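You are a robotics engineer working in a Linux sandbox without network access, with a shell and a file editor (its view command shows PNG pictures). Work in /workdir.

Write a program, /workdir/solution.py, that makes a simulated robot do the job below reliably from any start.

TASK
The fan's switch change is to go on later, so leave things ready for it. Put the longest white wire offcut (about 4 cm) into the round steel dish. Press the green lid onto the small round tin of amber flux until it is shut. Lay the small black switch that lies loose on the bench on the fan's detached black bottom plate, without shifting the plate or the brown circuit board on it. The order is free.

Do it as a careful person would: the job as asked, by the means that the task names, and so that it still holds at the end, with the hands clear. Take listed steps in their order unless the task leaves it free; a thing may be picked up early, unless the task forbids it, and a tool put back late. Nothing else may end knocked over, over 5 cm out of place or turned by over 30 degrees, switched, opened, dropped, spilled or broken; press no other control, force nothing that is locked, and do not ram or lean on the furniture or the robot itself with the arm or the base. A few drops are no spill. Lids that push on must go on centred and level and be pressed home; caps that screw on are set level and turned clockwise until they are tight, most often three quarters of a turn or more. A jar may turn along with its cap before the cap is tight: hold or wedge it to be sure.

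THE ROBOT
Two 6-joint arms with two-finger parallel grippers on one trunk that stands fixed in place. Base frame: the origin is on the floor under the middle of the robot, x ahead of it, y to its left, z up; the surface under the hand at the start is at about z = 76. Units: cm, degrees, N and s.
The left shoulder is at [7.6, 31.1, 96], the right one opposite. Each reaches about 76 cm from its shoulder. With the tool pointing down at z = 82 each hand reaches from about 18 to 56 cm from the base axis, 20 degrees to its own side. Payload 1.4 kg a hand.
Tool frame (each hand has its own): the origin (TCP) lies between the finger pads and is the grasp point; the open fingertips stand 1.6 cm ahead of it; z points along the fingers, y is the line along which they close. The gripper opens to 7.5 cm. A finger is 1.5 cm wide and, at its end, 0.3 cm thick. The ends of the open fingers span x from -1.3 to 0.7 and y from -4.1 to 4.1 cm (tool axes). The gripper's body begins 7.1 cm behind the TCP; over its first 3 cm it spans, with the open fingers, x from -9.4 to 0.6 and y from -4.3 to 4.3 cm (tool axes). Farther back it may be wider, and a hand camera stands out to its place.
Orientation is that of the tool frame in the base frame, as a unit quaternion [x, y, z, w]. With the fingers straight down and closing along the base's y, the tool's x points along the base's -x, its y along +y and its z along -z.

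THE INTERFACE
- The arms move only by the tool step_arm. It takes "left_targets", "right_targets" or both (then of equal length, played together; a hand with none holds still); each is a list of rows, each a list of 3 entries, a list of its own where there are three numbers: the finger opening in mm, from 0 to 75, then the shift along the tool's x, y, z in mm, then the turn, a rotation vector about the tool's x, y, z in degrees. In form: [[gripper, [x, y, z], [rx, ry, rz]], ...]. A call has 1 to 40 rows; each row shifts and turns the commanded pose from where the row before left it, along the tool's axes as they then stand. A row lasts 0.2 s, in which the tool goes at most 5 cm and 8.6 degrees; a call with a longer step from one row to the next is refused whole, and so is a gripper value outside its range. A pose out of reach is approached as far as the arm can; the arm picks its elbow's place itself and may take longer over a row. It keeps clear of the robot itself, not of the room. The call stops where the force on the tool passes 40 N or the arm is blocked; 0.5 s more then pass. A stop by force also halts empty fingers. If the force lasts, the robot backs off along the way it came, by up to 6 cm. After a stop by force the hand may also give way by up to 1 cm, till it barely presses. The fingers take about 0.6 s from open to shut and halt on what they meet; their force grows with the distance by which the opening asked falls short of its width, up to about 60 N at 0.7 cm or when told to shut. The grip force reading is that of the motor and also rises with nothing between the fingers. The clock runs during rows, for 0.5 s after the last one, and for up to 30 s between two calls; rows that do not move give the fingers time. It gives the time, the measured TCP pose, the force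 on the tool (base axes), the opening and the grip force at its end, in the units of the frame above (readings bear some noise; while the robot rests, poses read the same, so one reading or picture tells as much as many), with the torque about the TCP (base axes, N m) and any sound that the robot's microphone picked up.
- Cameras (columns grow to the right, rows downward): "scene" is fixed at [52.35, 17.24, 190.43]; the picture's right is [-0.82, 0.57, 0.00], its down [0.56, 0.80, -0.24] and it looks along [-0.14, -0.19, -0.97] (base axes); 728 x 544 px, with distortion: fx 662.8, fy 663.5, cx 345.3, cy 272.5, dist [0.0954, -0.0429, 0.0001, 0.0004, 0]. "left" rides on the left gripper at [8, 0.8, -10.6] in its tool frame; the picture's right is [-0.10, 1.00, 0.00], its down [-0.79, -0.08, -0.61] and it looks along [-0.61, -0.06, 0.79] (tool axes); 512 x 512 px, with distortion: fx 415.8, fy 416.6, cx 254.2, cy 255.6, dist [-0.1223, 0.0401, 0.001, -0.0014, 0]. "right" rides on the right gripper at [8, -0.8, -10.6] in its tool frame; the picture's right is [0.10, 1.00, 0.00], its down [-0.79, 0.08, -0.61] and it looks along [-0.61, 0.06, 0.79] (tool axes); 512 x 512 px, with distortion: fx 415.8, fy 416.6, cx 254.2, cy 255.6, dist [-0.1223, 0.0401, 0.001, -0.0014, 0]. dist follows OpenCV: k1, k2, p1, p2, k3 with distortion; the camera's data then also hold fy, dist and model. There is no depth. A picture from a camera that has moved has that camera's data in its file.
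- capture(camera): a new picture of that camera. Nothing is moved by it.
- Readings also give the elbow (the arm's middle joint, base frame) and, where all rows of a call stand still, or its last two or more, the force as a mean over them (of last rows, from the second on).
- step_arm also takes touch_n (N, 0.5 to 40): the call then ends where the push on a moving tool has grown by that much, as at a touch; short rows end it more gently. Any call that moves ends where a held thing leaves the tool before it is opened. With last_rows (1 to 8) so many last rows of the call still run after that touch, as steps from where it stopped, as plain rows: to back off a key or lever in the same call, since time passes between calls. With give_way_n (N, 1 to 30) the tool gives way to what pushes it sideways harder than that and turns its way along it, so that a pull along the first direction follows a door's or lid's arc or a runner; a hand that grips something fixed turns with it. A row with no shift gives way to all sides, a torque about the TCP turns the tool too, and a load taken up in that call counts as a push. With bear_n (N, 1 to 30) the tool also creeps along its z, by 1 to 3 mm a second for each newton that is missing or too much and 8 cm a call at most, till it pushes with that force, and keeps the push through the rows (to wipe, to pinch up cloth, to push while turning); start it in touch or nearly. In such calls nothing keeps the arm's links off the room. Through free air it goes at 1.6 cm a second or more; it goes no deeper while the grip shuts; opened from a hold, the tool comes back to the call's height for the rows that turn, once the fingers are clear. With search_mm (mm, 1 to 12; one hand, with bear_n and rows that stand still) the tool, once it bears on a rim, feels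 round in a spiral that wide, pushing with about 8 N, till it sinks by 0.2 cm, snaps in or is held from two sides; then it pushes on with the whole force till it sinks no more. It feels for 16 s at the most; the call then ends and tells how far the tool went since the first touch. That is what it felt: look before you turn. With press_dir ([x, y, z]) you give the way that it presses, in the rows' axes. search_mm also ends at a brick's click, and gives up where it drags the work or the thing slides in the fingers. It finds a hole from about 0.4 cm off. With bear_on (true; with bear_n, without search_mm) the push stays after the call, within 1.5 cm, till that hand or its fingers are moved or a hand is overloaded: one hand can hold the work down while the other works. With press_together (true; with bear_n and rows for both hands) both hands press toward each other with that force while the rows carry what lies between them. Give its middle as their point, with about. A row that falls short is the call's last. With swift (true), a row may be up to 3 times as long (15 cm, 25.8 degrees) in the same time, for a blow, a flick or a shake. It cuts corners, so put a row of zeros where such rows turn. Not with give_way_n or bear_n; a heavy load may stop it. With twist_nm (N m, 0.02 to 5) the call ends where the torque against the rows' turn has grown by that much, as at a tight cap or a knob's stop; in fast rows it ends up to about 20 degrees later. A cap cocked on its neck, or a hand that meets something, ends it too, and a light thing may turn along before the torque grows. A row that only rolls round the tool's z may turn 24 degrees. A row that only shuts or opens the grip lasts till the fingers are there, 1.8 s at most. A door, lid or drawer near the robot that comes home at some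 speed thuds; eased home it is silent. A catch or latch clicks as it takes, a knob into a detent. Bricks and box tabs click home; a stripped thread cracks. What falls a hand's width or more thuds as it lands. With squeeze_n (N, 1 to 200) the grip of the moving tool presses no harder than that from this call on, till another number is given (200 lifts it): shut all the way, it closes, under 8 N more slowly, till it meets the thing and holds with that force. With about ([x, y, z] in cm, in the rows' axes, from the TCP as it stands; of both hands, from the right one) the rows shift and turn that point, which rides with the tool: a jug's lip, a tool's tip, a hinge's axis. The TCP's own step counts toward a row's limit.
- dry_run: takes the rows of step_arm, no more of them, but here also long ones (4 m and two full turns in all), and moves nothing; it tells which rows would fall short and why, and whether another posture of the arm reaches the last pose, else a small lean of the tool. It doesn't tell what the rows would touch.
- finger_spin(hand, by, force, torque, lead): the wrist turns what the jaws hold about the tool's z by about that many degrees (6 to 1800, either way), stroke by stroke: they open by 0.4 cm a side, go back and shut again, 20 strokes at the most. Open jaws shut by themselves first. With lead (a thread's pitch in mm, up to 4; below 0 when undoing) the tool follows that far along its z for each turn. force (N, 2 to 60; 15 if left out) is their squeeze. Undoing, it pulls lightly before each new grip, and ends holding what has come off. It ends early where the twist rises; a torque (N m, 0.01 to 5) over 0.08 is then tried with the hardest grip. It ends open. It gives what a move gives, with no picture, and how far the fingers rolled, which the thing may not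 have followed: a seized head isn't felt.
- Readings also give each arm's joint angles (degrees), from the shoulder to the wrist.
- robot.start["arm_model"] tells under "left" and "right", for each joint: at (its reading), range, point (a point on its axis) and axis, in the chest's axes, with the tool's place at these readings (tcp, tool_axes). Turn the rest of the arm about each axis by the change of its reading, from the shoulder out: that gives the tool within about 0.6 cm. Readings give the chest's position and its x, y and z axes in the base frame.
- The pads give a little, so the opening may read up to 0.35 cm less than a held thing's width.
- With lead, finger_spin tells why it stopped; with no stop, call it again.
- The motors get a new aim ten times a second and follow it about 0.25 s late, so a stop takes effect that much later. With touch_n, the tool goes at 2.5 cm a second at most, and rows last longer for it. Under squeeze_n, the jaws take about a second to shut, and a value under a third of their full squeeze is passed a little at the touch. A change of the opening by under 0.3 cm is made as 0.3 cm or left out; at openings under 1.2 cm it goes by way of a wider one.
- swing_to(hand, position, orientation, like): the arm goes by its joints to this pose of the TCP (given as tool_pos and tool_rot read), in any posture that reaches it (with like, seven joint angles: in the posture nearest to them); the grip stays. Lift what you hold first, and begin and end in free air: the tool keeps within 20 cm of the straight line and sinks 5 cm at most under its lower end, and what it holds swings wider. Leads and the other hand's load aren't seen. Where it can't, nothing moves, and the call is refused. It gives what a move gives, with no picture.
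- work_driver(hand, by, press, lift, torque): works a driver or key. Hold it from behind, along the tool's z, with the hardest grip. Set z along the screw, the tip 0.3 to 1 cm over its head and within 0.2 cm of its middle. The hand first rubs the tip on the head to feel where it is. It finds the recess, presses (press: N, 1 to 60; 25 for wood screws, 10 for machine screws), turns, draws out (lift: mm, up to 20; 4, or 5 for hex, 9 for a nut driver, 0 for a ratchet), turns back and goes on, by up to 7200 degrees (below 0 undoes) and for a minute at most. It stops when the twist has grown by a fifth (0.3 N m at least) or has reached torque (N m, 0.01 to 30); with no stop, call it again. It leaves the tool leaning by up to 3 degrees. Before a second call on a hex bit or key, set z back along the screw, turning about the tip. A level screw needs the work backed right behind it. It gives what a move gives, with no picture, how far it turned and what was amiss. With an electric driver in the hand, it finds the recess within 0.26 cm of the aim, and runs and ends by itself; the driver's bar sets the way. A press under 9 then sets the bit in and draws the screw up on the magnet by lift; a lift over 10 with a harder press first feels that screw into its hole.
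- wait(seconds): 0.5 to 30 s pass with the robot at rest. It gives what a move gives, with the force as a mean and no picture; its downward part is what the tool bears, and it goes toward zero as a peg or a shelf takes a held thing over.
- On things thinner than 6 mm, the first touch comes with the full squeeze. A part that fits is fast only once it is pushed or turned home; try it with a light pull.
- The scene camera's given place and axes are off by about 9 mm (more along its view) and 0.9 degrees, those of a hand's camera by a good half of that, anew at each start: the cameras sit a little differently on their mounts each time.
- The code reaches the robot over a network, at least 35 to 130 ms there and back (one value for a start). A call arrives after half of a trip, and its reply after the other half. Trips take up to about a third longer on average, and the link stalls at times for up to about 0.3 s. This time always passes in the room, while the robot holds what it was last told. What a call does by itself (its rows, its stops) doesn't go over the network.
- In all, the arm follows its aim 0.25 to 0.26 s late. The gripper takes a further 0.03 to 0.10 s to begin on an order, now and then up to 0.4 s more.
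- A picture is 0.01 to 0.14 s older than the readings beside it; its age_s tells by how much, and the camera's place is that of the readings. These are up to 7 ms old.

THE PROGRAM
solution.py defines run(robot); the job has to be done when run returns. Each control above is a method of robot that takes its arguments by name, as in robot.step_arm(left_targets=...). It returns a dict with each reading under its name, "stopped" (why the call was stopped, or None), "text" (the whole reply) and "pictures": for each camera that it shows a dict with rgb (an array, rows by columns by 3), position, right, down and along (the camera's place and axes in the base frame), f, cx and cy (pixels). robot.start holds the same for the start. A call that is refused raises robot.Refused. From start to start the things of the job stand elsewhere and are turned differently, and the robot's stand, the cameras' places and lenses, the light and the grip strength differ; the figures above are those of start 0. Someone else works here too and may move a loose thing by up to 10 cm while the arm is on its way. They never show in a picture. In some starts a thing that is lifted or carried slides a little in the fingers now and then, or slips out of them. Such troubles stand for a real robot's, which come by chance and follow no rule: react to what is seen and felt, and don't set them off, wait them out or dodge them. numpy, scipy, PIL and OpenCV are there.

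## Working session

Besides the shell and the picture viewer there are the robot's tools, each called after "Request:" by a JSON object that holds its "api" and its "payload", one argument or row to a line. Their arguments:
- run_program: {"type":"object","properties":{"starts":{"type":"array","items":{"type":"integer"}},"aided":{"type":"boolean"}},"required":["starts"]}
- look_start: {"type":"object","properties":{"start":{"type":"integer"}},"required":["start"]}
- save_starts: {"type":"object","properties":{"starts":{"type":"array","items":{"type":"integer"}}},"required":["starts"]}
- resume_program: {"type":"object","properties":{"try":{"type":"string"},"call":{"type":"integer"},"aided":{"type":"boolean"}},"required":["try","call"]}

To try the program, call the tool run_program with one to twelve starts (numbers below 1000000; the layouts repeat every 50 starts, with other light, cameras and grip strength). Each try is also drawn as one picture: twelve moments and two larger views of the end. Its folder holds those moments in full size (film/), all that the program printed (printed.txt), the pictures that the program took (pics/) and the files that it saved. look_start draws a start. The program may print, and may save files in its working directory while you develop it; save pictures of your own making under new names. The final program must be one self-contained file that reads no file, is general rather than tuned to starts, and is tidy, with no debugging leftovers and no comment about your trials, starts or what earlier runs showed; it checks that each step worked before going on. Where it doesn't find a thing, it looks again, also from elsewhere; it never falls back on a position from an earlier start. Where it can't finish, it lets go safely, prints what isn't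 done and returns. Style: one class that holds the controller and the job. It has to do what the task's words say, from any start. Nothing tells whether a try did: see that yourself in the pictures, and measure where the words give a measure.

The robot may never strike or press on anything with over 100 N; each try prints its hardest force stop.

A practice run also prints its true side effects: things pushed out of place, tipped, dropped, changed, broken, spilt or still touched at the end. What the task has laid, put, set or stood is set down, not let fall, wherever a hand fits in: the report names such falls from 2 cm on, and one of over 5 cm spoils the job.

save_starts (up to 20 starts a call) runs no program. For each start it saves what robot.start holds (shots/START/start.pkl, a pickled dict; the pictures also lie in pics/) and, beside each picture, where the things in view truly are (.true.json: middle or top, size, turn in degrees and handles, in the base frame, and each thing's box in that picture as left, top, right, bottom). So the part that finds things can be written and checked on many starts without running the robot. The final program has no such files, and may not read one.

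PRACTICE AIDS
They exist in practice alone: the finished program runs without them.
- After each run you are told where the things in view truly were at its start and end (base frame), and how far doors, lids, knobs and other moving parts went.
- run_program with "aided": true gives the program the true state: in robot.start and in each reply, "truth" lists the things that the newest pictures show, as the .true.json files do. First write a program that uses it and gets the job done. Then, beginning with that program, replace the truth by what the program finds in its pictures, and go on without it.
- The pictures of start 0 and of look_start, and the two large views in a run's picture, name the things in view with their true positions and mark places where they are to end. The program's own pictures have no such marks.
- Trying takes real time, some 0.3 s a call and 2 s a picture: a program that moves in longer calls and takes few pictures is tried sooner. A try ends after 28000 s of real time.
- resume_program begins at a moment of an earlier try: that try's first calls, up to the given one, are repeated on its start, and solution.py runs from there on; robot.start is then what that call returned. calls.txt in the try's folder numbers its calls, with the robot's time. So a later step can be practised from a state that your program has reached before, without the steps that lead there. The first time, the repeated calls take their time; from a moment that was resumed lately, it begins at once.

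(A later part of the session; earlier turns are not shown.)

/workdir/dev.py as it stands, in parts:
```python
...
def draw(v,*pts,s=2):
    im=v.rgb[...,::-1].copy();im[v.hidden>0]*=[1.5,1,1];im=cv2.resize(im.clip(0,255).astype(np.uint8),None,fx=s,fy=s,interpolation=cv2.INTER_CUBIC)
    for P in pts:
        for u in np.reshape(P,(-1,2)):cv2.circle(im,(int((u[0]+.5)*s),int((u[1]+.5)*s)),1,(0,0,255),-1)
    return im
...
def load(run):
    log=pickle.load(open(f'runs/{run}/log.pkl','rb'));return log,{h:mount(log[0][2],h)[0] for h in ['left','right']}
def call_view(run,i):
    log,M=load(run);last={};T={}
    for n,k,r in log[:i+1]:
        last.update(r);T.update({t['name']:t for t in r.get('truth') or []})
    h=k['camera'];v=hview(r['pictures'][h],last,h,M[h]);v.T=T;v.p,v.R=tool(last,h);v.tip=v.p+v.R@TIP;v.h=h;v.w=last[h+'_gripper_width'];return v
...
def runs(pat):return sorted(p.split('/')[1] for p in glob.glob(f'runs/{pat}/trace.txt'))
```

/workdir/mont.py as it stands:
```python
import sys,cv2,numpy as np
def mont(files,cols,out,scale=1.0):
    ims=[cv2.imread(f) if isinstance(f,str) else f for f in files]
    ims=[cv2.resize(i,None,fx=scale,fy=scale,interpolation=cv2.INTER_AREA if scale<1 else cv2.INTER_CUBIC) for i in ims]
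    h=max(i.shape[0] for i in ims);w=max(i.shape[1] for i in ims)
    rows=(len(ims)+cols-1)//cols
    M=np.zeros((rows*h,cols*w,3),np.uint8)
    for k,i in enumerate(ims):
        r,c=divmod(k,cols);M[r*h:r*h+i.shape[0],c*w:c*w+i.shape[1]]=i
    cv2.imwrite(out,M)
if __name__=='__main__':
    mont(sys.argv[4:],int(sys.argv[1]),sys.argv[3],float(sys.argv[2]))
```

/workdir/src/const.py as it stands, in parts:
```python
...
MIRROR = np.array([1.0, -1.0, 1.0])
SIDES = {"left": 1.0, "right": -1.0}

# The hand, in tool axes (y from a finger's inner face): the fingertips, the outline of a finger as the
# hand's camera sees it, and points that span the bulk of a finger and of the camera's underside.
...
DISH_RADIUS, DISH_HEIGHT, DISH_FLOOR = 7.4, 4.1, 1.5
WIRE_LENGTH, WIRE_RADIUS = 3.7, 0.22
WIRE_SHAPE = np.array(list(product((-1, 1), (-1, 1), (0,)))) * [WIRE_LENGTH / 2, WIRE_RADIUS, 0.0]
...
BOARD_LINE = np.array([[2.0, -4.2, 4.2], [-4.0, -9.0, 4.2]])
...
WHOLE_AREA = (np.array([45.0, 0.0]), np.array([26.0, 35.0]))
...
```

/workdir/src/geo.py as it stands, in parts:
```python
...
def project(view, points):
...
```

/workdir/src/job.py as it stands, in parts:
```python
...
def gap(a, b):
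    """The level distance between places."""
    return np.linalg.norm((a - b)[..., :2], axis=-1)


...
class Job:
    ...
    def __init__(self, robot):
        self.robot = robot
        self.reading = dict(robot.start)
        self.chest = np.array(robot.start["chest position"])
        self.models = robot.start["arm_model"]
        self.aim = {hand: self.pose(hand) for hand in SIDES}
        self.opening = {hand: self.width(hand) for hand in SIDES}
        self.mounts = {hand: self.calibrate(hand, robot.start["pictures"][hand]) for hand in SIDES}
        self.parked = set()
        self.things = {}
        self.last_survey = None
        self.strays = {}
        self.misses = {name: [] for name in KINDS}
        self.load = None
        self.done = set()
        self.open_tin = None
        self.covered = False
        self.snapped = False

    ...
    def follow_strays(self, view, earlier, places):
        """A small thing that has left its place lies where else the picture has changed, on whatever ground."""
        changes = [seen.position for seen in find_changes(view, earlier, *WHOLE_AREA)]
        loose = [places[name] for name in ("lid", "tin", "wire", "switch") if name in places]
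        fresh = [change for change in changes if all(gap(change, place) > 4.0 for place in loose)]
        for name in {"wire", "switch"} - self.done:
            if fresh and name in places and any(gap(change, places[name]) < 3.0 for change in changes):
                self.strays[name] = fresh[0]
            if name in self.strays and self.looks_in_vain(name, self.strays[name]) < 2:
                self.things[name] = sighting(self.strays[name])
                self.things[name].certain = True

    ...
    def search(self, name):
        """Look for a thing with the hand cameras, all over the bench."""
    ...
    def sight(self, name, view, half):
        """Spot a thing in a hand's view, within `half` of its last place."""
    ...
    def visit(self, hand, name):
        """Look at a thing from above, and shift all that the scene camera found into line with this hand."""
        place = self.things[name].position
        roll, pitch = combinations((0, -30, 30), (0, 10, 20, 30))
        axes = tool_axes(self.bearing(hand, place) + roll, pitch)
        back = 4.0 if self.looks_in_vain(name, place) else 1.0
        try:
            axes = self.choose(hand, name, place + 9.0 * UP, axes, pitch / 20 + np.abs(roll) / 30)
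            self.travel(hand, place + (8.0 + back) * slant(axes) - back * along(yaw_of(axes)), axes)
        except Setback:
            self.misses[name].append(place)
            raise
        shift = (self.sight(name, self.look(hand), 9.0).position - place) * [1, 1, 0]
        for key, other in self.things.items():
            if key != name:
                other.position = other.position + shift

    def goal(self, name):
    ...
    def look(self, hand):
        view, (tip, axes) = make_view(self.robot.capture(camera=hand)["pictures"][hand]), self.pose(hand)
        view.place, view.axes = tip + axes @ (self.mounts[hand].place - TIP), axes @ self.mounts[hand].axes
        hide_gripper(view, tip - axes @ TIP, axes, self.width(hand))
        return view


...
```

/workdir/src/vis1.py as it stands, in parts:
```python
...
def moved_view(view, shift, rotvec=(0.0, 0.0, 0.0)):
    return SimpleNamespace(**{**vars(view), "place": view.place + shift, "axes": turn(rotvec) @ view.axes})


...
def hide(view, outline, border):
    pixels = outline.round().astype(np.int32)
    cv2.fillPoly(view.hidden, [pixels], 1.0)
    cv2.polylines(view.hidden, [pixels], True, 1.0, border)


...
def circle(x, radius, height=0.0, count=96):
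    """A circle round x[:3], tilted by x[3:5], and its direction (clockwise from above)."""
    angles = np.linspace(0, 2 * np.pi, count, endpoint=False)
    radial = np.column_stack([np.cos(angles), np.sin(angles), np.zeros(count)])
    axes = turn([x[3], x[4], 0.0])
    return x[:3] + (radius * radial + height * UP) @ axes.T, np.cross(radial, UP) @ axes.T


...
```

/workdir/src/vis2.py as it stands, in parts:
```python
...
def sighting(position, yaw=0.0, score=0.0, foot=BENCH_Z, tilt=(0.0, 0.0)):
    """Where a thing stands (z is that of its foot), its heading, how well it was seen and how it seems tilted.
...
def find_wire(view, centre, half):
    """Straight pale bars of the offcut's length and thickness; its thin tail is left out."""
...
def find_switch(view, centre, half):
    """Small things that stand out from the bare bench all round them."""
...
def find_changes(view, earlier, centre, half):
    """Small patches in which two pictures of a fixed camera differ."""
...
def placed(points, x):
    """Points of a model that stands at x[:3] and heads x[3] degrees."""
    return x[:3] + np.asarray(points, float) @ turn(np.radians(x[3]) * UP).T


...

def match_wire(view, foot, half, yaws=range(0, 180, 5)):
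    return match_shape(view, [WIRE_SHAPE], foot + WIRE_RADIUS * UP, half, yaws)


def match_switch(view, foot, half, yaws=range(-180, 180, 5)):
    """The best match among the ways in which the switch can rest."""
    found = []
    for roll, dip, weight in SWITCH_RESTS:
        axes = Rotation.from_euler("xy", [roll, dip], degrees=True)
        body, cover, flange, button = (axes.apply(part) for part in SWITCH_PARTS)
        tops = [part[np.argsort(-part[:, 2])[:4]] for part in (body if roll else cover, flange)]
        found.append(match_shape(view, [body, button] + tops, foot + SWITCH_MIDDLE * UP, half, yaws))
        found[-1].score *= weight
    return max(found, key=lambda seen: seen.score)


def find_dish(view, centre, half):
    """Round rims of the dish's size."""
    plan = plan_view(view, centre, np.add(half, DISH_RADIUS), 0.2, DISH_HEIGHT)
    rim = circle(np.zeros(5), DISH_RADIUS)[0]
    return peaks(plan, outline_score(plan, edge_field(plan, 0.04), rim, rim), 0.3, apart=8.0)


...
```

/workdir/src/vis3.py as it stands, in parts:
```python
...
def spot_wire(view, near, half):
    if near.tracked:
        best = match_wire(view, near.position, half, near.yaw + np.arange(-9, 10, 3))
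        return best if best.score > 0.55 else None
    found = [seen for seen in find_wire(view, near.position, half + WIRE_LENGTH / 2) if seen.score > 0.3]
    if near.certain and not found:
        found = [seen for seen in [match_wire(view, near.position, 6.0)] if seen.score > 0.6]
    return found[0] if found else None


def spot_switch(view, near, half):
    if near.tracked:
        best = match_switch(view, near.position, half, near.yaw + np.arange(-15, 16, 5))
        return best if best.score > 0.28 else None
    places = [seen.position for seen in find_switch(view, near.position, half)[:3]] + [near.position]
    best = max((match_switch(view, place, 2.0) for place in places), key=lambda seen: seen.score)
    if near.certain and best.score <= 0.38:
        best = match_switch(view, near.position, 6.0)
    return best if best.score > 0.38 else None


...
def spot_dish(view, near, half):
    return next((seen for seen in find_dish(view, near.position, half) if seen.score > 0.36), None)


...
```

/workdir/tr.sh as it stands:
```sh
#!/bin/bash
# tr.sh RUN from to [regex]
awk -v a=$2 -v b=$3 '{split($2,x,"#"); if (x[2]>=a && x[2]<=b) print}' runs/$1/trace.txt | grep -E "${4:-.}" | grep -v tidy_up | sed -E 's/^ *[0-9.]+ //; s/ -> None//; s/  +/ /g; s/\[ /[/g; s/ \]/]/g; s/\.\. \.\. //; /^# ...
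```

```bash
cd /workdir && grep -E '^(014|016|017|015_start2[789])' t38.out | awk '{gsub(/[\[\]]/," "); print}' | awk '{u=$7;v=$8; onboard=(u>-6&&u<1&&v>-10.5&&v<-6.5); if(onboard){n++; su+=u; sv+=v; if(u<mu||!mu)mu=u; if(u>Mu||!Mu)Mu=u; if(v<mv||!mv)mv=v; if(v>Mv||!Mv)Mv=v} else print} END{print n" on board", su/n, sv/n, mu,Mu,mv,Mv}' | tr -s ' ' | head -60
python3 - <<'E'
import re,glob,numpy as np
tr=[];un=[]
for f in glob.glob('/workdir/runs/01[3-8]_*/trace.txt'):
    for l in open(f):
        m=re.search(r'sight wire view ([\d.]+) -> .* s([\d.]+) tip|sight wire view ([\d.]+) -> .*? s([\d.]+)',l)
        if m:
            h=float(m.group(1) or m.group(3)); s=float(m.group(2) or m.group(4)); (tr if h<3 else un).append((s,f.split('/')[3]))
tr.sort();un.sort(); print(len(tr),tr[:25]); print(len(un),un[:8])
E
```

```text
015_start27 #65 50.6 7. s0.067 plate-uv -5.9 20. dy -15.9 dish 18.7
015_start27 #65 46.4 7.4 s0.057 plate-uv -9.5 22.1 dy -16.3 dish 20.5
015_start27 #152 46.8 7.2 s0.063 plate-uv -9.3 21.7 dy -16.1 dish 20.4
015_start27 #152 33.8 -5.2 s0.049 plate-uv -26.2 15.7 dy -3.7 dish 38.2
015_start27 #310 45.6 12.4 s0.061 plate-uv -8.2 27. dy -21.3 dish 17.3
015_start27 #310 47.4 8.8 s0.044 plate-uv -8.1 23. dy -17.7 dish 18.8
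015_start27 #310 33.4 -5.4 s0.042 plate-uv -26.6 15.7 dy -3.5 dish 38.6
015_start27 #310 51.4 8.6 s0.024 plate-uv -4.5 21.2 dy -17.5 dish 16.9
015_start29 #93 31.8 -4.4 s0.066 plate-uv -27.5 13.5 dy -2.7 dish 39.8
015_start29 #163 20.4 19.8 s0.196 plate-uv -29.5 40.1 dy -26.9 dish 37.2
015_start29 #163 48.8 15.8 s0.193 plate-uv -4.4 26.2 dy -22.9 dish 13.4
015_start29 #163 52.6 17.2 s0.188 plate-uv -0.3 26.2 dy -24.3 dish 10.2
015_start29 #163 48.4 11. s0.188 plate-uv -6.5 21.9 dy -18.1 dish 17.6
015_start29 #163 59. 14.4 s0.178 plate-uv 4.6 21.3 dy -21.5 dish 12.2
015_start29 #163 23.4 17. s0.175 plate-uv -27.7 36.4 dy -24.1 dish 34.9
015_start29 #163 55.6 22.2 s0.172 plate-uv 4.2 29.8 dy -29.3 dish 4.4
015_start29 #169 48.6 11. s0.193 plate-uv -6.3 21.8 dy -18.1 dish 17.5
015_start29 #169 20.6 20.8 s0.189 plate-uv -28.9 41. dy -27.9 dish 36.8
015_start29 #169 22. 15.8 s0.186 plate-uv -29.4 35.8 dy -22.9 dish 36.6
015_start29 #169 50. 14.8 s0.177 plate-uv -3.6 24.9 dy -21.9 dish 13.5
015_start29 #169 23.8 23.4 s0.173 plate-uv -25. 42.3 dy -30.5 dish 33.3
015_start29 #169 53.4 8.2 s0.158 plate-uv -2.8 17.5 dy -15.3 dish 18.6
015_start29 #169 55.6 13.8 s0.154 plate-uv 1.2 21.9 dy -20.9 dish 12.7
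015_start29 #169 24.4 19.4 s0.129 plate-uv -25.9 38.3 dy -26.5 dish 33.3
015_start29 #175 19. 21.8 s0.194 plate-uv -30.1 42.5 dy -28.9 dish 38.3
015_start29 #175 47.6 13.8 s0.193 plate-uv -6.2 24.8 dy -20.9 dish 15.7
015_start29 #175 46.2 9.6 s0.188 plate-uv -9. 21.4 dy -16.7 dish 20.0
015_start29 #175 21.6 26. s0.180 plate-uv -26.1 45.5 dy -33.1 dish 35.4
015_start29 #175 51.8 8.2 s0.178 plate-uv -4.3 18. dy -15.3 dish 18.9
015_start29 #175 20.4 18. s0.167 plate-uv -30.1 38.4 dy -25.1 dish 37.6
015_start29 #175 54. 14.2 s0.162 plate-uv -0.1 22.9 dy -21.3 dish 12.6
015_start29 #175 59.6 11.2 s0.150 plate-uv 4. 18.1 dy -18.3 dish 15.4
015_start29 #181 45.4 11.6 s0.190 plate-uv -9.1 23.5 dy -18.7 dish 18.8
015_start29 #181 19. 26.6 s0.185 plate-uv -28.3 47. dy -33.7 dish 38.0
015_start29 #181 46.2 15.6 s0.164 plate-uv -6.9 27. dy -22.7 dish 15.3
015_start29 #181 50.4 8.4 s0.163 plate-uv -5.6 18.7 dy -15.5 dish 19.2
015_start29 #181 52.2 13.6 s0.149 plate-uv -2. 22.9 dy -20.7 dish 13.7
015_start29 #181 58.6 11.8 s0.124 plate-uv 3.3 19. dy -18.9 dish 14.7
015_start29 #181 43. 8.4 s0.102 plate-uv -12.5 21.4 dy -15.5 dish 22.8
015_start29 #188 19. 23.4 s0.195 plate-uv -29.5 44. dy -30.5 dish 38.1
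015_start29 #188 55.8 15. s0.189 plate-uv 1.9 23. dy -22.1 dish 11.5
015_start29 #188 43.8 11.6 s0.188 plate-uv -10.6 24.1 dy -18.7 dish 19.8
015_start29 #188 52. 16.4 s0.181 plate-uv -1.2 25.6 dy -23.5 dish 11.2
015_start29 #188 23.6 14.8 s0.174 plate-uv -28.3 34.3 dy -21.9 dish 35.4
015_start29 #218 50. 15.2 s0.195 plate-uv -3.5 25.2 dy -22.3 dish 13.2
015_start29 #218 21.8 20.8 s0.188 plate-uv -27.8 40.6 dy -27.9 dish 35.6
015_start29 #218 49. 11. s0.186 plate-uv -5.9 21.7 dy -18.1 dish 17.4
015_start29 #218 53.2 17.6 s0.181 plate-uv 0.4 26.3 dy -24.7 dish 9.6
015_start29 #218 47.6 18.4 s0.181 plate-uv -4.6 29.1 dy -25.5 dish 12.3
015_start29 #218 59.8 14.2 s0.175 plate-uv 5.3 20.8 dy -21.3 dish 12.5
015_start29 #224 22.4 20.8 s0.200 plate-uv -27.3 40.3 dy -27.9 dish 35.1
015_start29 #224 49.6 13.6 s0.191 plate-uv -4.4 23.9 dy -20.7 dish 14.8
015_start29 #224 48.2 9.6 s0.188 plate-uv -7.2 20.6 dy -16.7 dish 19.0
015_start29 #224 22.2 14.2 s0.182 plate-uv -29.8 34.3 dy -21.3 dish 36.9
015_start29 #224 20. 17.6 s0.165 plate-uv -30.6 38.2 dy -24.7 dish 38.0
015_start29 #224 24.6 24.2 s0.164 plate-uv -24. 42.7 dy -31.3 dish 32.5
015_start29 #224 53.6 8.4 s0.159 plate-uv -2.6 17.6 dy -15.5 dish 18.3
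015_start29 #224 60.8 12. s0.154 plate-uv 5.4 18.4 dy -19.1 dish 14.9
015_start29 #230 47. 11. s0.193 plate-uv -7.8 22.4 dy -18.1 dish 18.4
015_start29 #230 48.4 14.8 s0.186 plate-uv -5.1 25.4 dy -21.9 dish 14.4
144 [(0.63, '018_start65'), (0.64, '018_start65'), (0.7, '018_start65'), (0.76, '018_start65'), (0.84, '015_start28'), (0.84, '017_start28'), (0.85, '014_start19'), (0.85, '014_start19'), (0.85, '014_start19'), (0.85, '014_start20'), (0.85, '018_start36'), (0.86, '015_start28'), (0.86, '017_start29'), (0.86, '018_start36'), (0.86, '018_start39'), (0.86, '018_start39'), (0.86, '018_start53'), (0.86, '018_start53'), (0.87, '014_start20'), (0.87, '014_start22'), (0.87, '014_start22'), (0.87, '014_start22'), (0.87, '015_start27'), (0.87, '015_start27'), (0.87, '015_start29')]
43 [(0.5, '014_start24'), (0.59, '014_start22'), (0.6, '016_start30'), (0.61, '014_start17'), (0.61, '014_start25'), (0.61, '016_start31'), (0.61, '018_start65'), (0.62, '014_start19')]
```

```bash
cd /workdir && grep -E '^(014|016|017)' t38.out | awk '{gsub(/[\[\]]/," "); print}' | awk '{u=$7;v=$8; onboard=(u>-6&&u<1&&v>-10.5&&v<-6.5); if(onboard){n++; su+=u; sv+=v; if(u<mu||!mu)mu=u; if(u>Mu||!Mu)Mu=u; if(v<mv||!mv)mv=v; if(v>Mv||!Mv)Mv=v} else print} END{print n" on board", su/n, sv/n, mu,Mu,mv,Mv}' | tr -s ' ' | tail -45; ./tr.sh 018_start65 114 136 . 200
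```

```text
016_start23 #49 27. -30.8 s0.009 plate-uv -38.5 -10.9 dy 24.0 dish 63.5
016_start27 #108 45.6 12.4 s0.060 plate-uv -8.2 27. dy -21.3 dish 17.3
016_start27 #108 47.4 8.8 s0.043 plate-uv -8.1 23. dy -17.7 dish 18.8
016_start27 #108 51.4 8.6 s0.021 plate-uv -4.5 21.2 dy -17.5 dish 16.9
016_start31 #59 31.6 -32.2 s0.010 plate-uv -40.8 -13.1 dy 26.9 dish 66.3
016_start32 #97 55.2 -17.8 s0.010 plate-uv -8.7 -6.2 dy 8.9 dish 42.6
016_start35 #101 29. -31.6 s0.021 plate-uv -39.7 -12.4 dy 27.5 dish 65.6
016_start35 #101 67. -4.2 s0.012 plate-uv 6.2 -2.9 dy 0.1 dish 35.7
016_start35 #101 50.6 0. s0.011 plate-uv -7.1 7.7 dy -4.1 dish 29.2
017_start27 #67 50. 5.6 s0.029 plate-uv -7. 19. dy -14.5 dish 20.2
017_start27 #137 31.8 -4.6 s0.062 plate-uv -27.8 17.1 dy -4.3 dish 39.1
017_start27 #137 35.8 -4.4 s0.044 plate-uv -24. 15.6 dy -4.5 dish 36.3
017_start27 #137 50.8 5.6 s0.041 plate-uv -6.3 18.7 dy -14.5 dish 19.9
017_start28 #73 35.2 -15.6 s0.013 plate-uv -25.3 6.9 dy 4.0 dish 43.1
017_start28 #387 62.6 -17.8 s0.008 plate-uv -1.2 -6.3 dy 6.2 dish 40.5
017_start29 #67 29. -34.2 s0.009 plate-uv -40.8 -13.4 dy 27.1 dish 66.8
017_start29 #97 31.8 -4.4 s0.065 plate-uv -27.5 13.5 dy -2.7 dish 39.8
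017_start29 #139 39.8 -1. s0.037 plate-uv -18.8 13.8 dy -6.1 dish 32.4
017_start29 #175 43.6 19. s0.046 plate-uv -8.1 31.1 dy -26.1 dish 15.3
017_start29 #214 43. 17.4 s0.063 plate-uv -9.2 29.8 dy -24.5 dish 16.6
6 on board -3.6 -8.06667 -4. -2.8 -9.1 -6.9
#114 survey plate [66.2 -11.9 76.] y21 s0.93; dish [60.4 21.6 76.] y0 s0.75; lid [47.2 8.4 76.] y0 s0.41; tin [33.6 -37.2 76.] y0 s0.49; switch [33.7 -19.75 76.] y0 s0.12; wire [53.6 15.2 76.] y0 s0.0
#114 choose left wire [53.6 15.2 85.] -> <-17,20,0>
#117 sight wire view 9.00 -> [53.79 14.67 76.] y165 s0.61 
#117 choose left wire [53.79 14.67 76.] -> <-27,22,0>
#119 sight wire view 2.50 -> [53.7 14.76 76.] y162 s0.76 
#121 sight wire view 2.50 -> [53.07 14.99 76.] y159 s0.70 
#123 sight wire view 2.50 -> [53.02 15.03 76.] y153 s0.64 
#132 lower left [53.02 15.03 76.] 1.50 -> True tip [53.05 15.04 76.39] lag 1.34 w 1.96 F 5.6
#132 sight wire view 2.50 -> [53.02 15.12 76.] y153 s0.63 
#136 pick left wire .. tip [52.64 15.1 78.3] lag -1.13 w 0.32 F -2.7
#136 choose left dish [62.07 20.83 77.5] -> <-9,28,0>
```

```bash
cd /workdir && rm -f v/*.png && cat > t39.py <<'E'
from dev import *
def hide_dish(view, dish):
    seen = spot_dish(view, dish, 6.0)
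    if seen:
        rings = [circle(np.r_[seen.position, 0, 0], r, h)[0] for r, h in ((DISH_RADIUS, DISH_HEIGHT), (DISH_RADIUS - 1.0, 0.0))]
        hide(view, cv2.convexHull(project(view, np.vstack(rings)).astype(np.float32))[:, 0], 7)
    return seen
ims=[]
for run,i,near,dish in [('019_start33',117,(49.8,12.4),(55.4,22.2)),('018_start65',117,(53.6,15.2),(60.4,21.6)),('018_start65',119,(53.6,15.2),(60.4,21.6)),('018_start65',123,(53.6,15.2),(60.4,21.6))]:
    v=call_view(run,i); near=sighting(near)
    m0=match_wire(v,near.position,5.0)
    d=hide_dish(v,sighting(dish)); print(run,i,'dish',d and (d.position,round(d.score,2)), [(x.position,round(x.score,2)) for x in find_dish(v,np.array(dish),6.)])
    m=match_wire(v,near.position,5.0)
    print('  before',m0.position,m0.yaw,round(m0.score,2),' after',m.position,m.yaw,round(m.score,2),[(f.position,f.yaw,f.score) for f in find_wire(v,near.position,6.85)])
    ims.append(draw(v,project(v,placed(WIRE_SHAPE,np.r_[m.position+[0,0,.2],m.yaw])),s=1))
cv2.imwrite('v/a.png',np.hstack(ims))
E
python3 t39.py
```

```text
019_start33 117 dish None []
  before [48.78 11.7  76.  ] 55.0 0.67  after [48.78 11.7  76.  ] 55.0 0.67 [(array([50.49,  9.92, 76.  ]), 123.00873625344464, 0.1149955540895462)]
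018_start65 117 dish (array([60., 22., 76.]), 0.46) []
  before [53.75 14.68 76.  ] 165.0 0.62  after [53.75 14.68 76.  ] 165.0 0.62 []
018_start65 119 dish None []
  before [53.62 14.72 76.  ] 160.0 0.7  after [53.62 14.72 76.  ] 160.0 0.7 []
018_start65 123 dish None []
  before [54.92 19.45 76.  ] 115.0 0.64  after [54.92 19.45 76.  ] 115.0 0.64 [(array([57.96, 17.37, 76.  ]), 154.0855588042036, 0.1581823080778122), (array([56.05, 12.39, 76.  ]), 145.18863205937348, 0.1389455646276474)]
```

View /workdir/v/a.png

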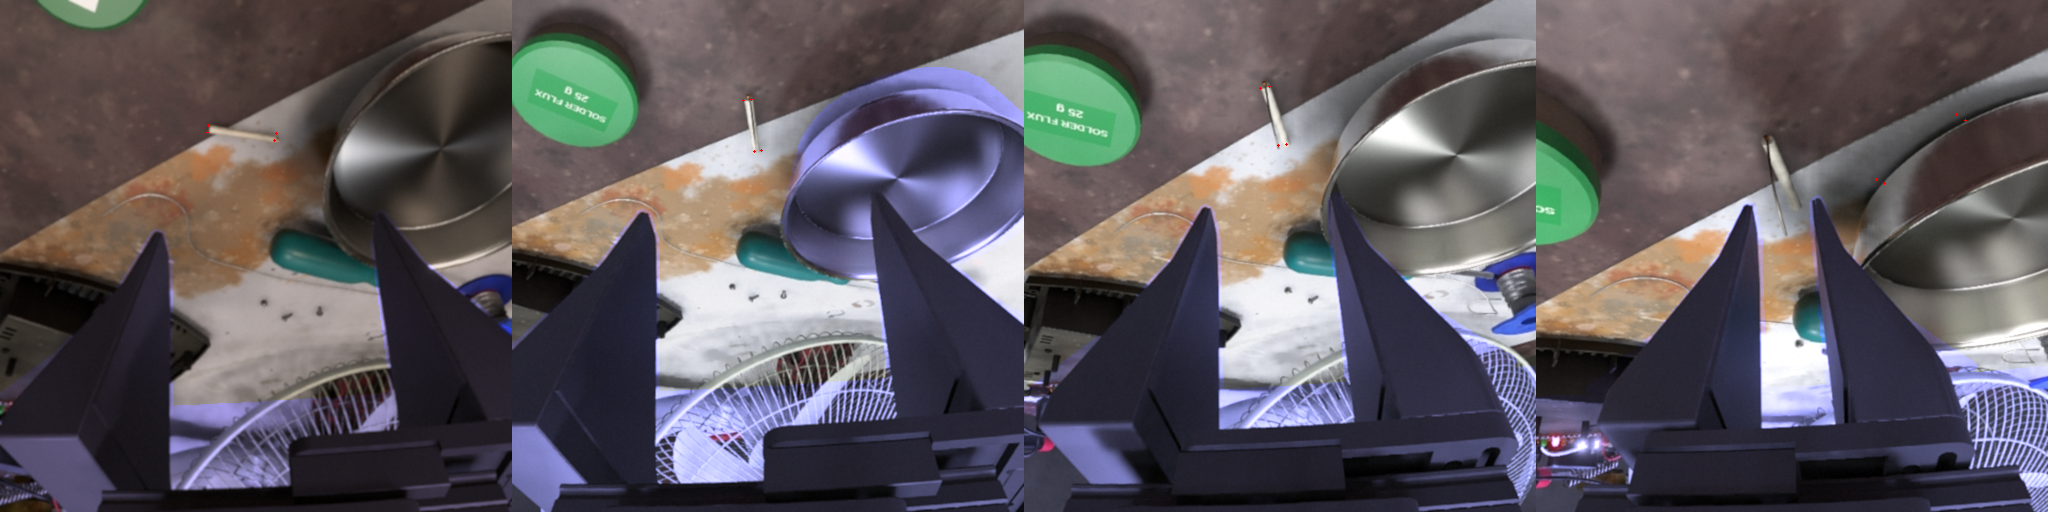

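```bash
cd /workdir && python3 - <<'E'
import re,glob,numpy as np
S=[]
for f in sorted(glob.glob('/workdir/runs/01[3-9]_*/trace.txt')):
    last={}
    for l in open(f):
        m=re.search(r'choose \w+ (\w+) \[\s*([-\d.]+)\s+([-\d.]+)\s+85\.',l)
        if m: last[m.group(1)]=np.array([float(m.group(2)),float(m.group(3))])
        m=re.search(r'#(\d+) sight (\w+) view 9.00 -> \[\s*([-\d.]+)\s+([-\d.]+)',l)
        if m and m.group(2) in last: S.append((round(float(np.linalg.norm(last[m.group(2)]-[float(m.group(3)),float(m.group(4))])),1),f.split('/')[3],m.group(1),m.group(2)))
S.sort(reverse=True); print(len(S)); print(S[:25]); print(np.percentile([s[0] for s in S],[50,90]))
E
grep -h "XX sight" runs/01[468]_*/trace.txt | awk '{print $2,$6}' | tr '\n' ';'
```

```text
188
[(8.7, '019_start33', '117', 'wire'), (8.3, '019_start33', '271', 'wire'), (7.3, '019_start33', '339', 'wire'), (7.0, '019_start33', '320', 'wire'), (5.6, '019_start30', '302', 'wire'), (5.0, '019_start32', '102', 'switch'), (4.7, '019_start33', '387', 'wire'), (4.3, '017_start27', '140', 'switch'), (4.2, '019_start30', '97', 'lid'), (4.2, '016_start30', '116', 'lid'), (4.1, '016_start27', '152', 'switch'), (4.0, '018_start38', '54', 'switch'), (4.0, '017_start27', '71', 'switch'), (4.0, '015_start27', '75', 'switch'), (3.9, '018_start38', '102', 'lid'), (3.8, '019_start30', '687', 'lid'), (3.8, '019_start30', '537', 'lid'), (3.8, '019_start30', '386', 'lid'), (3.5, '019_start32', '36', 'switch'), (3.5, '016_start32', '52', 'switch'), (3.3, '017_start27', '6', 'wire'), (3.3, '016_start27', '6', 'wire'), (3.3, '015_start27', '6', 'wire'), (3.3, '014_start22', '65', 'lid'), (3.2, '019_start30', '187', 'lid')]
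[1.6 3.5]
#10 wire;#10 wire;#51 switch;#12 wire;#10 wire;#10 wire;#10 wire;#16 switch;#10 wire;#12 wire;#102 lid;#50 switch;#10 wire;#30 switch;
```

```bash
cd /workdir && ./tr.sh 019_start30 184 300 'sight lid|lower|press_lid|XX' 200 | head -24; echo; ./tr.sh 019_start32 98 116 . 200; echo; ./tr.sh 019_start31 245 272 . 200
```

```text
#187 sight lid view 9.00 -> [28.84 2.23 76.66] y0 s0.97 t[5.63 -5.56] TRUE [28.7, 4.3, 76.6] y-35.0 t175
#189 sight lid view 2.50 -> [28.59 1.88 76.73] y0 s0.98 t[2.38 -4.76] TRUE [28.7, 4.3, 76.6] y-35.0 t175
#191 sight lid view 2.50 -> [28.58 2.11 76.6] y0 s0.97 t[0.25 -4.92] TRUE [28.7, 4.3, 76.6] y-35.0 t175
#193 sight lid view 2.50 -> [28.48 2.25 76.61] y0 s0.97 t[-0.07 -4.89] TRUE [28.7, 4.3, 76.6] y-35.0 t175
#204 lower left [28.48 2.25 76.61] 1.50 -> True tip [28.5 2.3 76.53] lag 0.98 w 7.50 F 8.6
#204 sight lid view 2.50 -> [28.48 2.25 76.53] y0 s0.97 t[-0.04 -4.95] TRUE [28.7, 4.3, 76.6] y-35.0 t175
#228 lower left [35.99 18.07 77.45] 1.20 -> True tip [36.03 18.03 78.03] lag 1.14 w 5.73 F 9.2 TRUE lid-tin [0.2 -0.1 1.5] t176
#232 sight lid view 2.50 -> [36.09 17.99 78.12] y0 s0.99 t[-3.63 -4.35] TRUE [35.8, 19.3, 78.2] y-7.0 t180
#247 lower left [36.33 17.81 78.95] 1.50 -> True tip [36.34 17.79 78.08] lag 0.93 w 0.00 F 7.6 TRUE lid-tin [0.2 0. 1.3] t180
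#267 press_lid left tip [35.65 17.75 80.17] lag -0.68 w 0.00 F -3.2 TRUE lid-tin [0.2 -0.2 1.3] t180
#268 sight lid view 2.50 -> [36.29 17.97 77.39] y0 s0.74 t[-2.61 -5.98] TRUE [35.8, 19.1, 78.2] y-7.0 t180
#281 lower left [36.53 17.79 78.22] 1.50 -> True tip [36.57 17.77 78.04] lag 1.12 w 0.00 F 8.1 TRUE lid-tin [0.2 -0.2 1.3] t180
#296 press_lid left tip [35.94 17.96 80.19] lag -0.64 w 0.00 F -2.9 TRUE lid-tin [0.2 -0.2 1.3] t180
#296 XX shut_tin Setback("the lid didn't snap home")

#98 survey plate [61.1 -8.9 76.] y21 s0.95; dish [55.2 24.8 76.] y0 s0.84; lid [33.2 -0.6 76.] y0 s0.35; tin [34.4 5. 76.] y0 s0.87; switch [48.6 -9.2 76.] y0 s0.00; wire [51.8 24. 76.] y0 s0.00
#98 stow_wire 
#99 survey plate [61.1 -8.9 76.] y21 s0.95; dish [55.2 24.8 76.] y0 s0.84; lid [33. -0.6 76.] y0 s0.35; tin [34.4 5. 76.] y0 s0.87; switch [48.6 -9.2 76.] y0 s0.00
#99 choose right switch [48.6 -9.2 85.] -> <26,10,0>
#102 sight switch view 9.00 -> [53.56 -8.87 76.] y20 s0.52 TRUE [48.2, -7.0, 76.6] y107.0 t178
#102 choose right plate [62.52 -4.93 80.] -> <24,36,0>
#102 choose right switch [53.56 -8.87 76.] -> <20,30,0>
#104 sight switch view 2.50 -> [54.91 -8.78 76.] y20 s0.46 TRUE [48.2, -7.0, 76.6] y107.0 t178
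#106 sight switch view 2.50 -> [55.27 -8.47 76.] y20 s0.43 TRUE [48.2, -7.0, 76.6] y107.0 t178
#108 sight switch view 2.50 -> [55.4 -7.88 76.] y25 s0.38 TRUE [48.2, -7.0, 76.6] y107.0 t178
#113 XX lower Setback('the hand met something on its way down')
#116 survey plate [62. -8.3 76.] y18 s0.92; dish [55.2 24.8 76.] y0 s0.84; lid [33.2 -0.6 76.] y0 s0.35; tin [34.4 5. 76.] y0 s0.87; switch [70.6 -4.2 76.] y0 s0.00
#116 choose left lid [33.2 -0.6 85.] -> <-48,10,0>

#248 lower left [39.45 26.72 78.42] 1.50 -> True tip [39.58 26.72 78.62] lag 1.01 w 0.00 F 5.3 TRUE lid-tin [-0.2 0. 1.3] t2
#267 !! ['heard: snap', 'stops so far: 1, the hardest at 56 N', 'stopped in row 1 (left hand): the force on the tool passed its limit at 56 N (the readings are from after the stop); the commanded pose
#268 !! ['stops so far: 1, the hardest at 56 N']
#269 !! ['stops so far: 1, the hardest at 56 N']
#269 XX press_lid Setback('stopped in row 1 (left hand): the force on the tool passed its limit at 56 N (the readings are from after the stop); the commanded pose is now the measured one')
#270 !! ['stops so far: 1, the hardest at 56 N']
#271 !! ['stops so far: 1, the hardest at 56 N']
#272 survey plate [65. -5.3 76.] y21 s0.90; dish [59.4 28. 76.] y0 s0.66; lid [38.4 27.6 76.] y0 s0.42; tin [32.6 -29.6 76.] y0 s0.49
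#272 shut_tin 
```

```bash
cd /workdir && python3 - <<'E'
from dev import *
for run in runs('01[4689]_*'):
    log=pickle.load(open(f'runs/{run}/log.pkl','rb'))
    for i,(n,k,r) in enumerate(log):
        if n=='step_arm' and 'snap' in str(r.get('heard')):
            h='left' if 'left_targets' in k else 'right'
            print(run,i,[round(float(np.linalg.norm(x[2][h+'_wrist_force']))) for x in log[i-5:i+1] if h+'_wrist_force' in x[2]], 'z',[round(float(x[2][h+'_tool_pos'][2]),2) for x in log[i-2:i+1] if h+'_tool_pos' in x[2]], r['stopped'] and 'STOP')
E
```

```text
014_start12 154 [25, 26, 27, 25, 15, 7] z [80.35, 80.71, 82.45] None
014_start17 134 [11, 13, 15, 15, 16, 19] z [79.79, 79.74, 79.65] None
014_start19 125 [13, 14, 14, 17, 19, 20] z [79.91, 79.89, 79.79] None
014_start20 148 [14, 16, 16, 17, 19, 20] z [80.02, 79.98, 79.89] None
014_start21 202 [15, 14, 15, 15, 16, 17] z [79.67, 79.58, 79.53] None
014_start22 131 [12, 10, 13, 14, 16, 19] z [79.85, 79.8, 79.72] None
014_start24 138 [14, 17, 18, 20, 20, 21] z [79.64, 79.62, 79.53] None
014_start25 172 [8, 10, 11, 14, 15, 17] z [79.94, 79.94, 79.84] None
016_start23 165 [6, 8, 11, 14, 16, 20] z [79.5, 79.47, 79.35] None
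016_start27 103 [11, 10, 12, 12, 12, 14] z [79.69, 79.66, 79.56] None
016_start30 213 [7, 9, 12, 16, 19, 20] z [80.08, 80.04, 79.92] None
016_start31 254 [13, 13, 15, 16, 18, 19] z [79.71, 79.68, 79.58] None
016_start32 166 [5, 7, 9, 10, 12, 12] z [79.66, 79.63, 79.51] None
016_start33 201 [8, 8, 11, 12, 14, 15] z [79.55, 79.49, 79.42] None
016_start34 175 [9, 10, 11, 12, 13, 13] z [79.71, 79.68, 79.59] None
016_start35 174 [10, 13, 16, 16, 18, 19] z [79.65, 79.63, 79.51] None
018_start36 181 [18, 20, 20, 21, 22, 23] z [79.59, 79.57, 79.48] None
018_start37 133 [13, 13, 15, 17, 19, 21] z [79.66, 79.6, 79.51] None
018_start38 170 [11, 11, 15, 16, 17, 18] z [79.57, 79.55, 79.45] None
018_start39 159 [6, 8, 11, 14, 18, 20] z [79.55, 79.5, 79.4] None
018_start52 178 [11, 13, 15, 16, 19, 19] z [79.75, 79.72, 79.6] None
018_start53 123 [7, 6, 8, 11, 14, 17] z [79.6, 79.56, 79.43] None
018_start54 146 [9, 12, 12, 15, 14, 16] z [79.53, 79.51, 79.38] None
018_start65 109 [7, 10, 10, 12, 12, 14] z [79.69, 79.62, 79.53] None
019_start31 267 [21, 24, 25, 25, 26, 2] z [80.32, 80.32, 80.25] STOP
019_start32 218 [6, 8, 9, 10, 10, 12] z [79.53, 79.51, 79.45] None
019_start33 263 [6, 7, 12, 12, 13, 14] z [79.61, 79.59, 79.47] None
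```

```bash
cd /workdir && python3 - <<'E'
from dev import *
for run,a,b in [('019_start31',244,270),('014_start12',132,156)]:
    log=pickle.load(open(f'runs/{run}/log.pkl','rb'))
    for i in range(a,b):
        n,k,r=log[i]
        if n=='step_arm':
            h='left' if 'left_targets' in k else 'right'
            print(i,np.array(r[h+'_tool_pos']),np.array(r[h+'_wrist_force']),r.get('heard'),len(k[h+'_targets']), np.array(r[h+'_joint angles']).round())
    print()
E
./tr.sh 019_start31 215 250 . 220
```

```text
244 [39.51 26.64 80.59] [-0.2  0.3  0.9] None 1 [ 6. 36.  0. 99. 48. 92.  2.]
245 [39.59 26.63 80.4 ] [ 4.5 -1.   0.6] None 1 [ 6. 36.  0. 99. 47. 92.  2.]
246 [39.63 26.64 80.24] [ 1.1 -1.3  1.8] None 1 [ 6. 36.  0. 99. 47. 92.  2.]
247 [39.64 26.66 80.24] [ 3.  -0.6  4. ] None 1 [ 6. 36.  0. 99. 47. 92.  2.]
248 [39.63 26.66 80.22] [ 2.6 -0.4  5.3] None 1 [ 6. 36.  0. 99. 47. 92.  2.]
249 [39.64 26.64 80.23] [-3.5  0.8  4.6] None 1 [ 6. 36.  0. 99. 47. 92.  2.]
250 [39.68 26.62 80.24] [-4.6  1.2  5.1] None 1 [ 6. 37.  0. 98. 48. 92.  2.]
251 [39.73 26.61 80.24] [-7.2  1.1  5.2] None 1 [ 6. 38.  0. 97. 49. 92.  2.]
252 [39.76 26.55 80.25] [-6.1  1.2  4.7] None 1 [ 7. 38.  0. 96. 50. 92.  2.]
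253 [39.79 26.52 80.25] [-5.8  1.4  6.4] None 1 [ 7. 39.  0. 96. 50. 92.  2.]
254 [39.83 26.57 80.25] [-5.8  0.6  8.3] None 1 [ 6. 39.  0. 95. 51. 92.  2.]
255 [39.86 26.5  80.27] [-7.3  1.6  9.7] None 1 [ 7. 40.  0. 94. 52. 92.  2.]
256 [39.89 26.53 80.27] [-7.   0.9 11.7] None 1 [ 7. 40.  0. 93. 53. 92.  2.]
257 [39.92 26.51 80.29] [-7.8  1.1 13.1] None 1 [ 7. 41.  0. 92. 54. 92.  2.]
258 [39.95 26.48 80.29] [-7.8  0.8 14.1] None 1 [ 7. 42.  0. 91. 55. 92.  2.]
259 [39.99 26.49 80.28] [-9.1  2.9 16.5] None 1 [ 7. 42.  0. 90. 56. 92.  2.]
260 [40.02 26.53 80.29] [-7.6  0.2 16.8] None 1 [ 6. 43.  0. 89. 56. 92.  2.]
261 [40.03 26.52 80.3 ] [-7.7  1.3 18.9] None 1 [ 6. 43.  0. 88. 57. 92.  2.]
262 [40.06 26.5  80.31] [-6.9  0.9 20.2] None 1 [ 7. 44.  0. 88. 58. 92.  2.]
263 [40.09 26.46 80.28] [-8.3  2.1 22. ] None 1 [ 7. 44.  0. 87. 59. 92.  2.]
264 [40.12 26.51 80.29] [-7.3  1.4 23.6] None 1 [ 7. 45.  0. 86. 60. 92.  2.]
265 [40.14 26.51 80.32] [-7.4  0.7 23.9] None 1 [ 7. 46.  0. 85. 60. 92.  2.]
266 [40.16 26.5  80.32] [-6.8  1.3 25.3] None 1 [ 7. 46.  0. 85. 61. 92.  2.]
267 [39.96 26.54 80.25] [ 1.3 -0.3  0.7] snap 1 [ 7. 47.  0. 83. 63. 92.  2.]
268 [40.38 26.5  79.69] [ 7.9 -0.4 -1.1] None 2 [ 7. 38.  0. 98. 46. 92.  2.]
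269 [39.92 26.57 82.65] [-0.9 -0.5 -3.2] None 4 [ 6. 34.  0. 96. 52. 92.  2.]

132 [22.78 14.2  81.01] [2.7 5.1 6.4] None 1 [69. 48.  0. 74. 43. 88.  0.]
133 [22.66 14.19 80.98] [1.7 5.6 6.7] None 1 [69. 48.  0. 76. 41. 88.  0.]
134 [22.74 14.13 80.94] [2.4 5.1 8.4] None 1 [69. 47.  0. 77. 40. 88.  0.]
135 [22.75 14.08 80.95] [2.1 6.5 9.8] None 1 [68. 46.  0. 79. 39. 88.  0.]
136 [22.69 14.05 80.93] [ 1.   4.1 11.2] None 1 [69. 46.  0. 80. 38. 88.  0.]
137 [22.69 14.03 80.9 ] [ 0.6  3.3 12.4] None 1 [69. 45.  0. 81. 37. 88.  0.]
138 [22.69 14.01 80.88] [ 0.2  4.4 12.3] None 1 [69. 45.  0. 82. 36. 88.  0.]
139 [22.67 13.99 80.86] [ 0.8  2.8 12.4] None 1 [69. 44.  0. 82. 35. 88.  0.]
140 [22.63 13.98 80.85] [ 0.6  2.9 14.8] None 1 [69. 44.  0. 83. 34. 88.  0.]
141 [22.6  13.98 80.8 ] [ 0.6  2.2 15.9] None 1 [69. 43.  0. 84. 33. 88.  0.]
142 [22.6  13.97 80.78] [ 1.1  2.4 17.4] None 1 [69. 43.  0. 85. 32. 88.  0.]
143 [22.62 13.95 80.76] [ 0.2  2.9 18.2] None 1 [69. 42.  0. 86. 31. 88.  0.]
144 [22.6  13.97 80.74] [-1.5  0.7 19.1] None 1 [69. 42.  0. 87. 30. 88.  0.]
145 [22.6  13.98 80.71] [-1.   0.3 22. ] None 1 [69. 42.  0. 88. 29. 88.  0.]
146 [22.58 13.98 80.7 ] [-1.  -0.1 21.4] None 1 [69. 41.  0. 89. 28. 88.  0.]
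147 [22.56 13.95 80.66] [-0.6  0.4 21.9] None 1 [69. 41.  0. 90. 26. 88.  0.]
148 [22.54 13.85 80.53] [-2.1 -0.6 24. ] None 1 [69. 40.  0. 91. 26. 88.  0.]
149 [22.54 13.85 80.5 ] [-1.5 -1.  24.8] None 1 [69. 40.  0. 92. 25. 88.  0.]
150 [22.52 13.88 80.46] [-1.8 -1.1 25.6] None 1 [69. 40.  0. 92. 24. 88.  0.]
151 [22.5  13.91 80.43] [-2.5 -1.9 26.6] None 1 [69. 40.  0. 92. 24. 88.  0.]
152 [22.66 14.25 80.35] [-1.5 -2.  24.9] None 3 [69. 53.  0. 67. 50. 88.  0.]
153 [22.79 14.27 80.71] [-1.6  0.  14.7] None 4 [68. 54.  0. 64. 53. 88.  0.]
154 [21.37 10.3  82.45] [-3.4 -6.5 -0.8] snap 3 [68. 59.  0. 53. 73. 88.  0.]
155 [ 25.19 -47.2  105.16] [-2.4  2.2 -3.1] None 22 [-31.   4.   0.  86.  87. 104. -12.]

#215 lid_over_rim left [39.25 26.91 77.75] -> [39.29 26.95 81.44 0.04 0.07] [39.33 26.85 77.73] tip [39.15 26.96 81.77] lag -0.37 w 5.74 F -1.2 TRUE lid-tin [-0.2 0.3 5.2] t1 askew 1.4
#219 lid_over_rim left [39.33 26.85 77.73] -> [39.39 26.9 80.51 0.03 0.04] [39.32 26.75 77.72] tip [39.24 26.91 80.85] lag 0.34 w 5.74 F 1.5 TRUE lid-tin [-0.1 0.3 4.3] t0 askew 0.6
#222 lid_over_rim left [39.32 26.75 77.72] -> [39.38 26.8 79.62 0.03 0.03] [39.32 26.62 77.71] tip [39.22 26.81 79.98] lag 0.49 w 5.74 F 1.3 TRUE lid-tin [-0.1 0.3 3.4] t0 askew 1.3
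#233 lower left [39.24 26.55 78.07] 1.20 -> True tip [39.23 26.52 77.83] lag 1.09 w 5.74 F 5.2 TRUE lid-tin [-0.1 0. 1.3] t0
#236 release left tip [38.57 26.66 80.64] lag -0.60 w 7.13 F -2.2 TRUE lid-tin [-0.2 0.1 1.2] t11
#236 seat_lid left tip [38.57 26.66 80.64] lag -0.60 w 7.13 F -2.2
#237 sight lid view 2.50 -> [39.15 26.75 77.63] y0 s1.00 t[-0.15 -6.28] TRUE [39.2, 26.6, 78.1] y-154.0 t11
#248 lower left [39.45 26.72 78.42] 1.50 -> True tip [39.58 26.72 78.62] lag 1.01 w 0.00 F 5.3 TRUE lid-tin [-0.2 0. 1.3] t2
```

```bash
cd /workdir && python3 - <<'E'
def sub(f,a,b):
    s=open(f).read(); assert s.count(a)==1,(f,a,s.count(a)); open(f,'w').write(s.replace(a,b))
sub('src/vis3.py','''    found = [seen for seen in find_wire(view, near.position, half + WIRE_LENGTH / 2) if seen.score > 0.3]
    if near.certain and not found:
        found = [seen for seen in [match_wire(view, near.position, 6.0)] if seen.score > 0.6]
    return found[0] if found else None
''','''    return next((seen for seen in find_wire(view, near.position, half + WIRE_LENGTH / 2) if seen.score > 0.3), None)
''')
sub('src/vis3.py','''    if near.tracked:
        best = match_wire(view, near.position, half, near.yaw + np.arange(-9, 10, 3))
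        return best if best.score > 0.55 else None
''','''    if near.tracked or near.certain:
        best = match_wire(view, near.position, half, near.yaw + np.arange(-9, 10, 3) if near.tracked else ANY_YAW / 2)
        return best if best.score > 0.55 else None
''')
sub('src/vis3.py','''    places = [seen.position for seen in find_switch(view, near.position, half)[:3]] + [near.position]
    best = max((match_switch(view, place, 2.0) for place in places), key=lambda seen: seen.score)
    if near.certain and best.score <= 0.38:
        best = match_switch(view, near.position, 6.0)
''','''    places = [] if near.certain else [seen.position for seen in find_switch(view, near.position, half)[:3]]
    best = max([match_switch(view, place, 2.0) for place in places]
               + [match_switch(view, near.position, half if near.certain else 2.0)], key=lambda seen: seen.score)
''')
sub('src/vis3.py',"near.yaw + np.arange(-9, 10, 3) if near.tracked else ANY_YAW / 2)","near.yaw + (np.arange(-9, 10, 3) if near.tracked else HALF_TURN))")
sub('src/vis2.py',"def match_wire(view, foot, half, yaws=range(0, 180, 5)):","def match_wire(view, foot, half, yaws=HALF_TURN):")
sub('src/vis2.py',"def match_switch(view, foot, half, yaws=range(-180, 180, 5)):","def match_switch(view, foot, half, yaws=FULL_TURN):")
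sub('src/const.py','SIDES = {"left": 1.0, "right": -1.0}\n','SIDES = {"left": 1.0, "right": -1.0}\nHALF_TURN, FULL_TURN = np.arange(0, 180, 5), np.arange(-180, 180, 5)\n')
sub('src/job.py','''        """A small thing that has left its place lies where else the picture has changed, on whatever ground."""
        changes = [seen.position for seen in find_changes(view, earlier, *WHOLE_AREA)]
        loose = [places[name] for name in ("lid", "tin", "wire", "switch") if name in places]
        fresh = [change for change in changes if all(gap(change, place) > 4.0 for place in loose)]
''','''        """A small thing that has left its place lies where else the picture has changed, on whatever ground.

        The circuit board is left out, as its lamps change by themselves.
        """
        changes = [seen.position for seen in find_changes(view, earlier, *WHOLE_AREA)]
        explained = [places[name] for name in ("lid", "tin", "wire", "switch") if name in places]
        if "plate" in self.things:
            explained += list(placed(BOARD_LINE, np.r_[self.things["plate"].position, self.things["plate"].yaw]))
        fresh = [change for change in changes if all(gap(change, place) > 4.0 for place in explained)]
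''')
sub('src/job.py','''        shift = (self.sight(name, self.look(hand), 9.0).position - place) * [1, 1, 0]
        for key, other in self.things.items():
            if key != name:
                other.position = other.position + shift
''','''        narrow = self.things[name].certain and hand in self.offsets
        shift = self.offsets[hand] if narrow else np.zeros(3)
        seen = self.sight(name, moved_view(self.look(hand), -shift), 3.0 if narrow else 7.0)
        self.offsets[hand] = (seen.position + shift - place) * [1, 1, 0]
        seen.position = seen.position + shift
        for key, other in self.things.items():
            if key != name:
                other.position = other.position + self.offsets[hand]
''')
sub('src/job.py','''        self.strays = {}
''','''        self.strays = {}
        self.offsets = {}
''')
E
cat src/vis3.py | head -30; grep -n "def visit" -A26 src/job.py
```

```text
# Spotting things from close by, within `half` of where they were last seen

def spot_wire(view, near, half):
    if near.tracked or near.certain:
        best = match_wire(view, near.position, half, near.yaw + (np.arange(-9, 10, 3) if near.tracked else HALF_TURN))
        return best if best.score > 0.55 else None
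    return next((seen for seen in find_wire(view, near.position, half + WIRE_LENGTH / 2) if seen.score > 0.3), None)


def spot_switch(view, near, half):
    if near.tracked:
        best = match_switch(view, near.position, half, near.yaw + np.arange(-15, 16, 5))
        return best if best.score > 0.28 else None
    places = [] if near.certain else [seen.position for seen in find_switch(view, near.position, half)[:3]]
    best = max([match_switch(view, place, 2.0) for place in places]
               + [match_switch(view, near.position, half if near.certain else 2.0)], key=lambda seen: seen.score)
    return best if best.score > 0.38 else None


def spot_lid(view, near, half):
    places = [near.position] + [seen.position for seen in find_lid(view, near.position, half + 3.0)[:2]]
    x, found = max((fit_lid(view, np.r_[place, 0, 0]) for place in places), key=lambda fit: fit[1])
    return sighting(x, 0.0, found, x[2], x[3:]) if found > 0.6 else None


def spot_tin(view, near, half):
    places = [near.position] + [seen.position for seen in find_tin(view, near.position, half)[:2]]
    fits = [fit_rim(view, np.r_[place + RIM_HEIGHT * UP, near.tilt[:2]], (1.0, 1.0, 0.6, 0.01, 0.01), (12, 8, 4, 2))
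231:    def visit(self, hand, name):
232-        """Look at a thing from above, and shift all that the scene camera found into line with this hand."""
233-        place = self.things[name].position
234-        roll, pitch = combinations((0, -30, 30), (0, 10, 20, 30))
235-        axes = tool_axes(self.bearing(hand, place) + roll, pitch)
236-        back = 4.0 if self.looks_in_vain(name, place) else 1.0
237-        try:
238-            axes = self.choose(hand, name, place + 9.0 * UP, axes, pitch / 20 + np.abs(roll) / 30)
239-            self.travel(hand, place + (8.0 + back) * slant(axes) - back * along(yaw_of(axes)), axes)
240-        except Setback:
241-            self.misses[name].append(place)
242-            raise
243-        narrow = self.things[name].certain and hand in self.offsets
244-        shift = self.offsets[hand] if narrow else np.zeros(3)
245-        seen = self.sight(name, moved_view(self.look(hand), -shift), 3.0 if narrow else 7.0)
246-        self.offsets[hand] = (seen.position + shift - place) * [1, 1, 0]
247-        seen.position = seen.position + shift
248-        for key, other in self.things.items():
249-            if key != name:
250-                other.position = other.position + self.offsets[hand]
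251-
252-    def goal(self, name):
253-        """The point of a thing on which the job lays another."""
254-        thing = self.things[name]
255-        if name == "plate":
256-            return placed(CLEAR_PATCH, np.r_[thing.position, thing.yaw])
257-        return thing.position + (DISH_FLOOR if name == "dish" else RIM_HEIGHT) * UP
```

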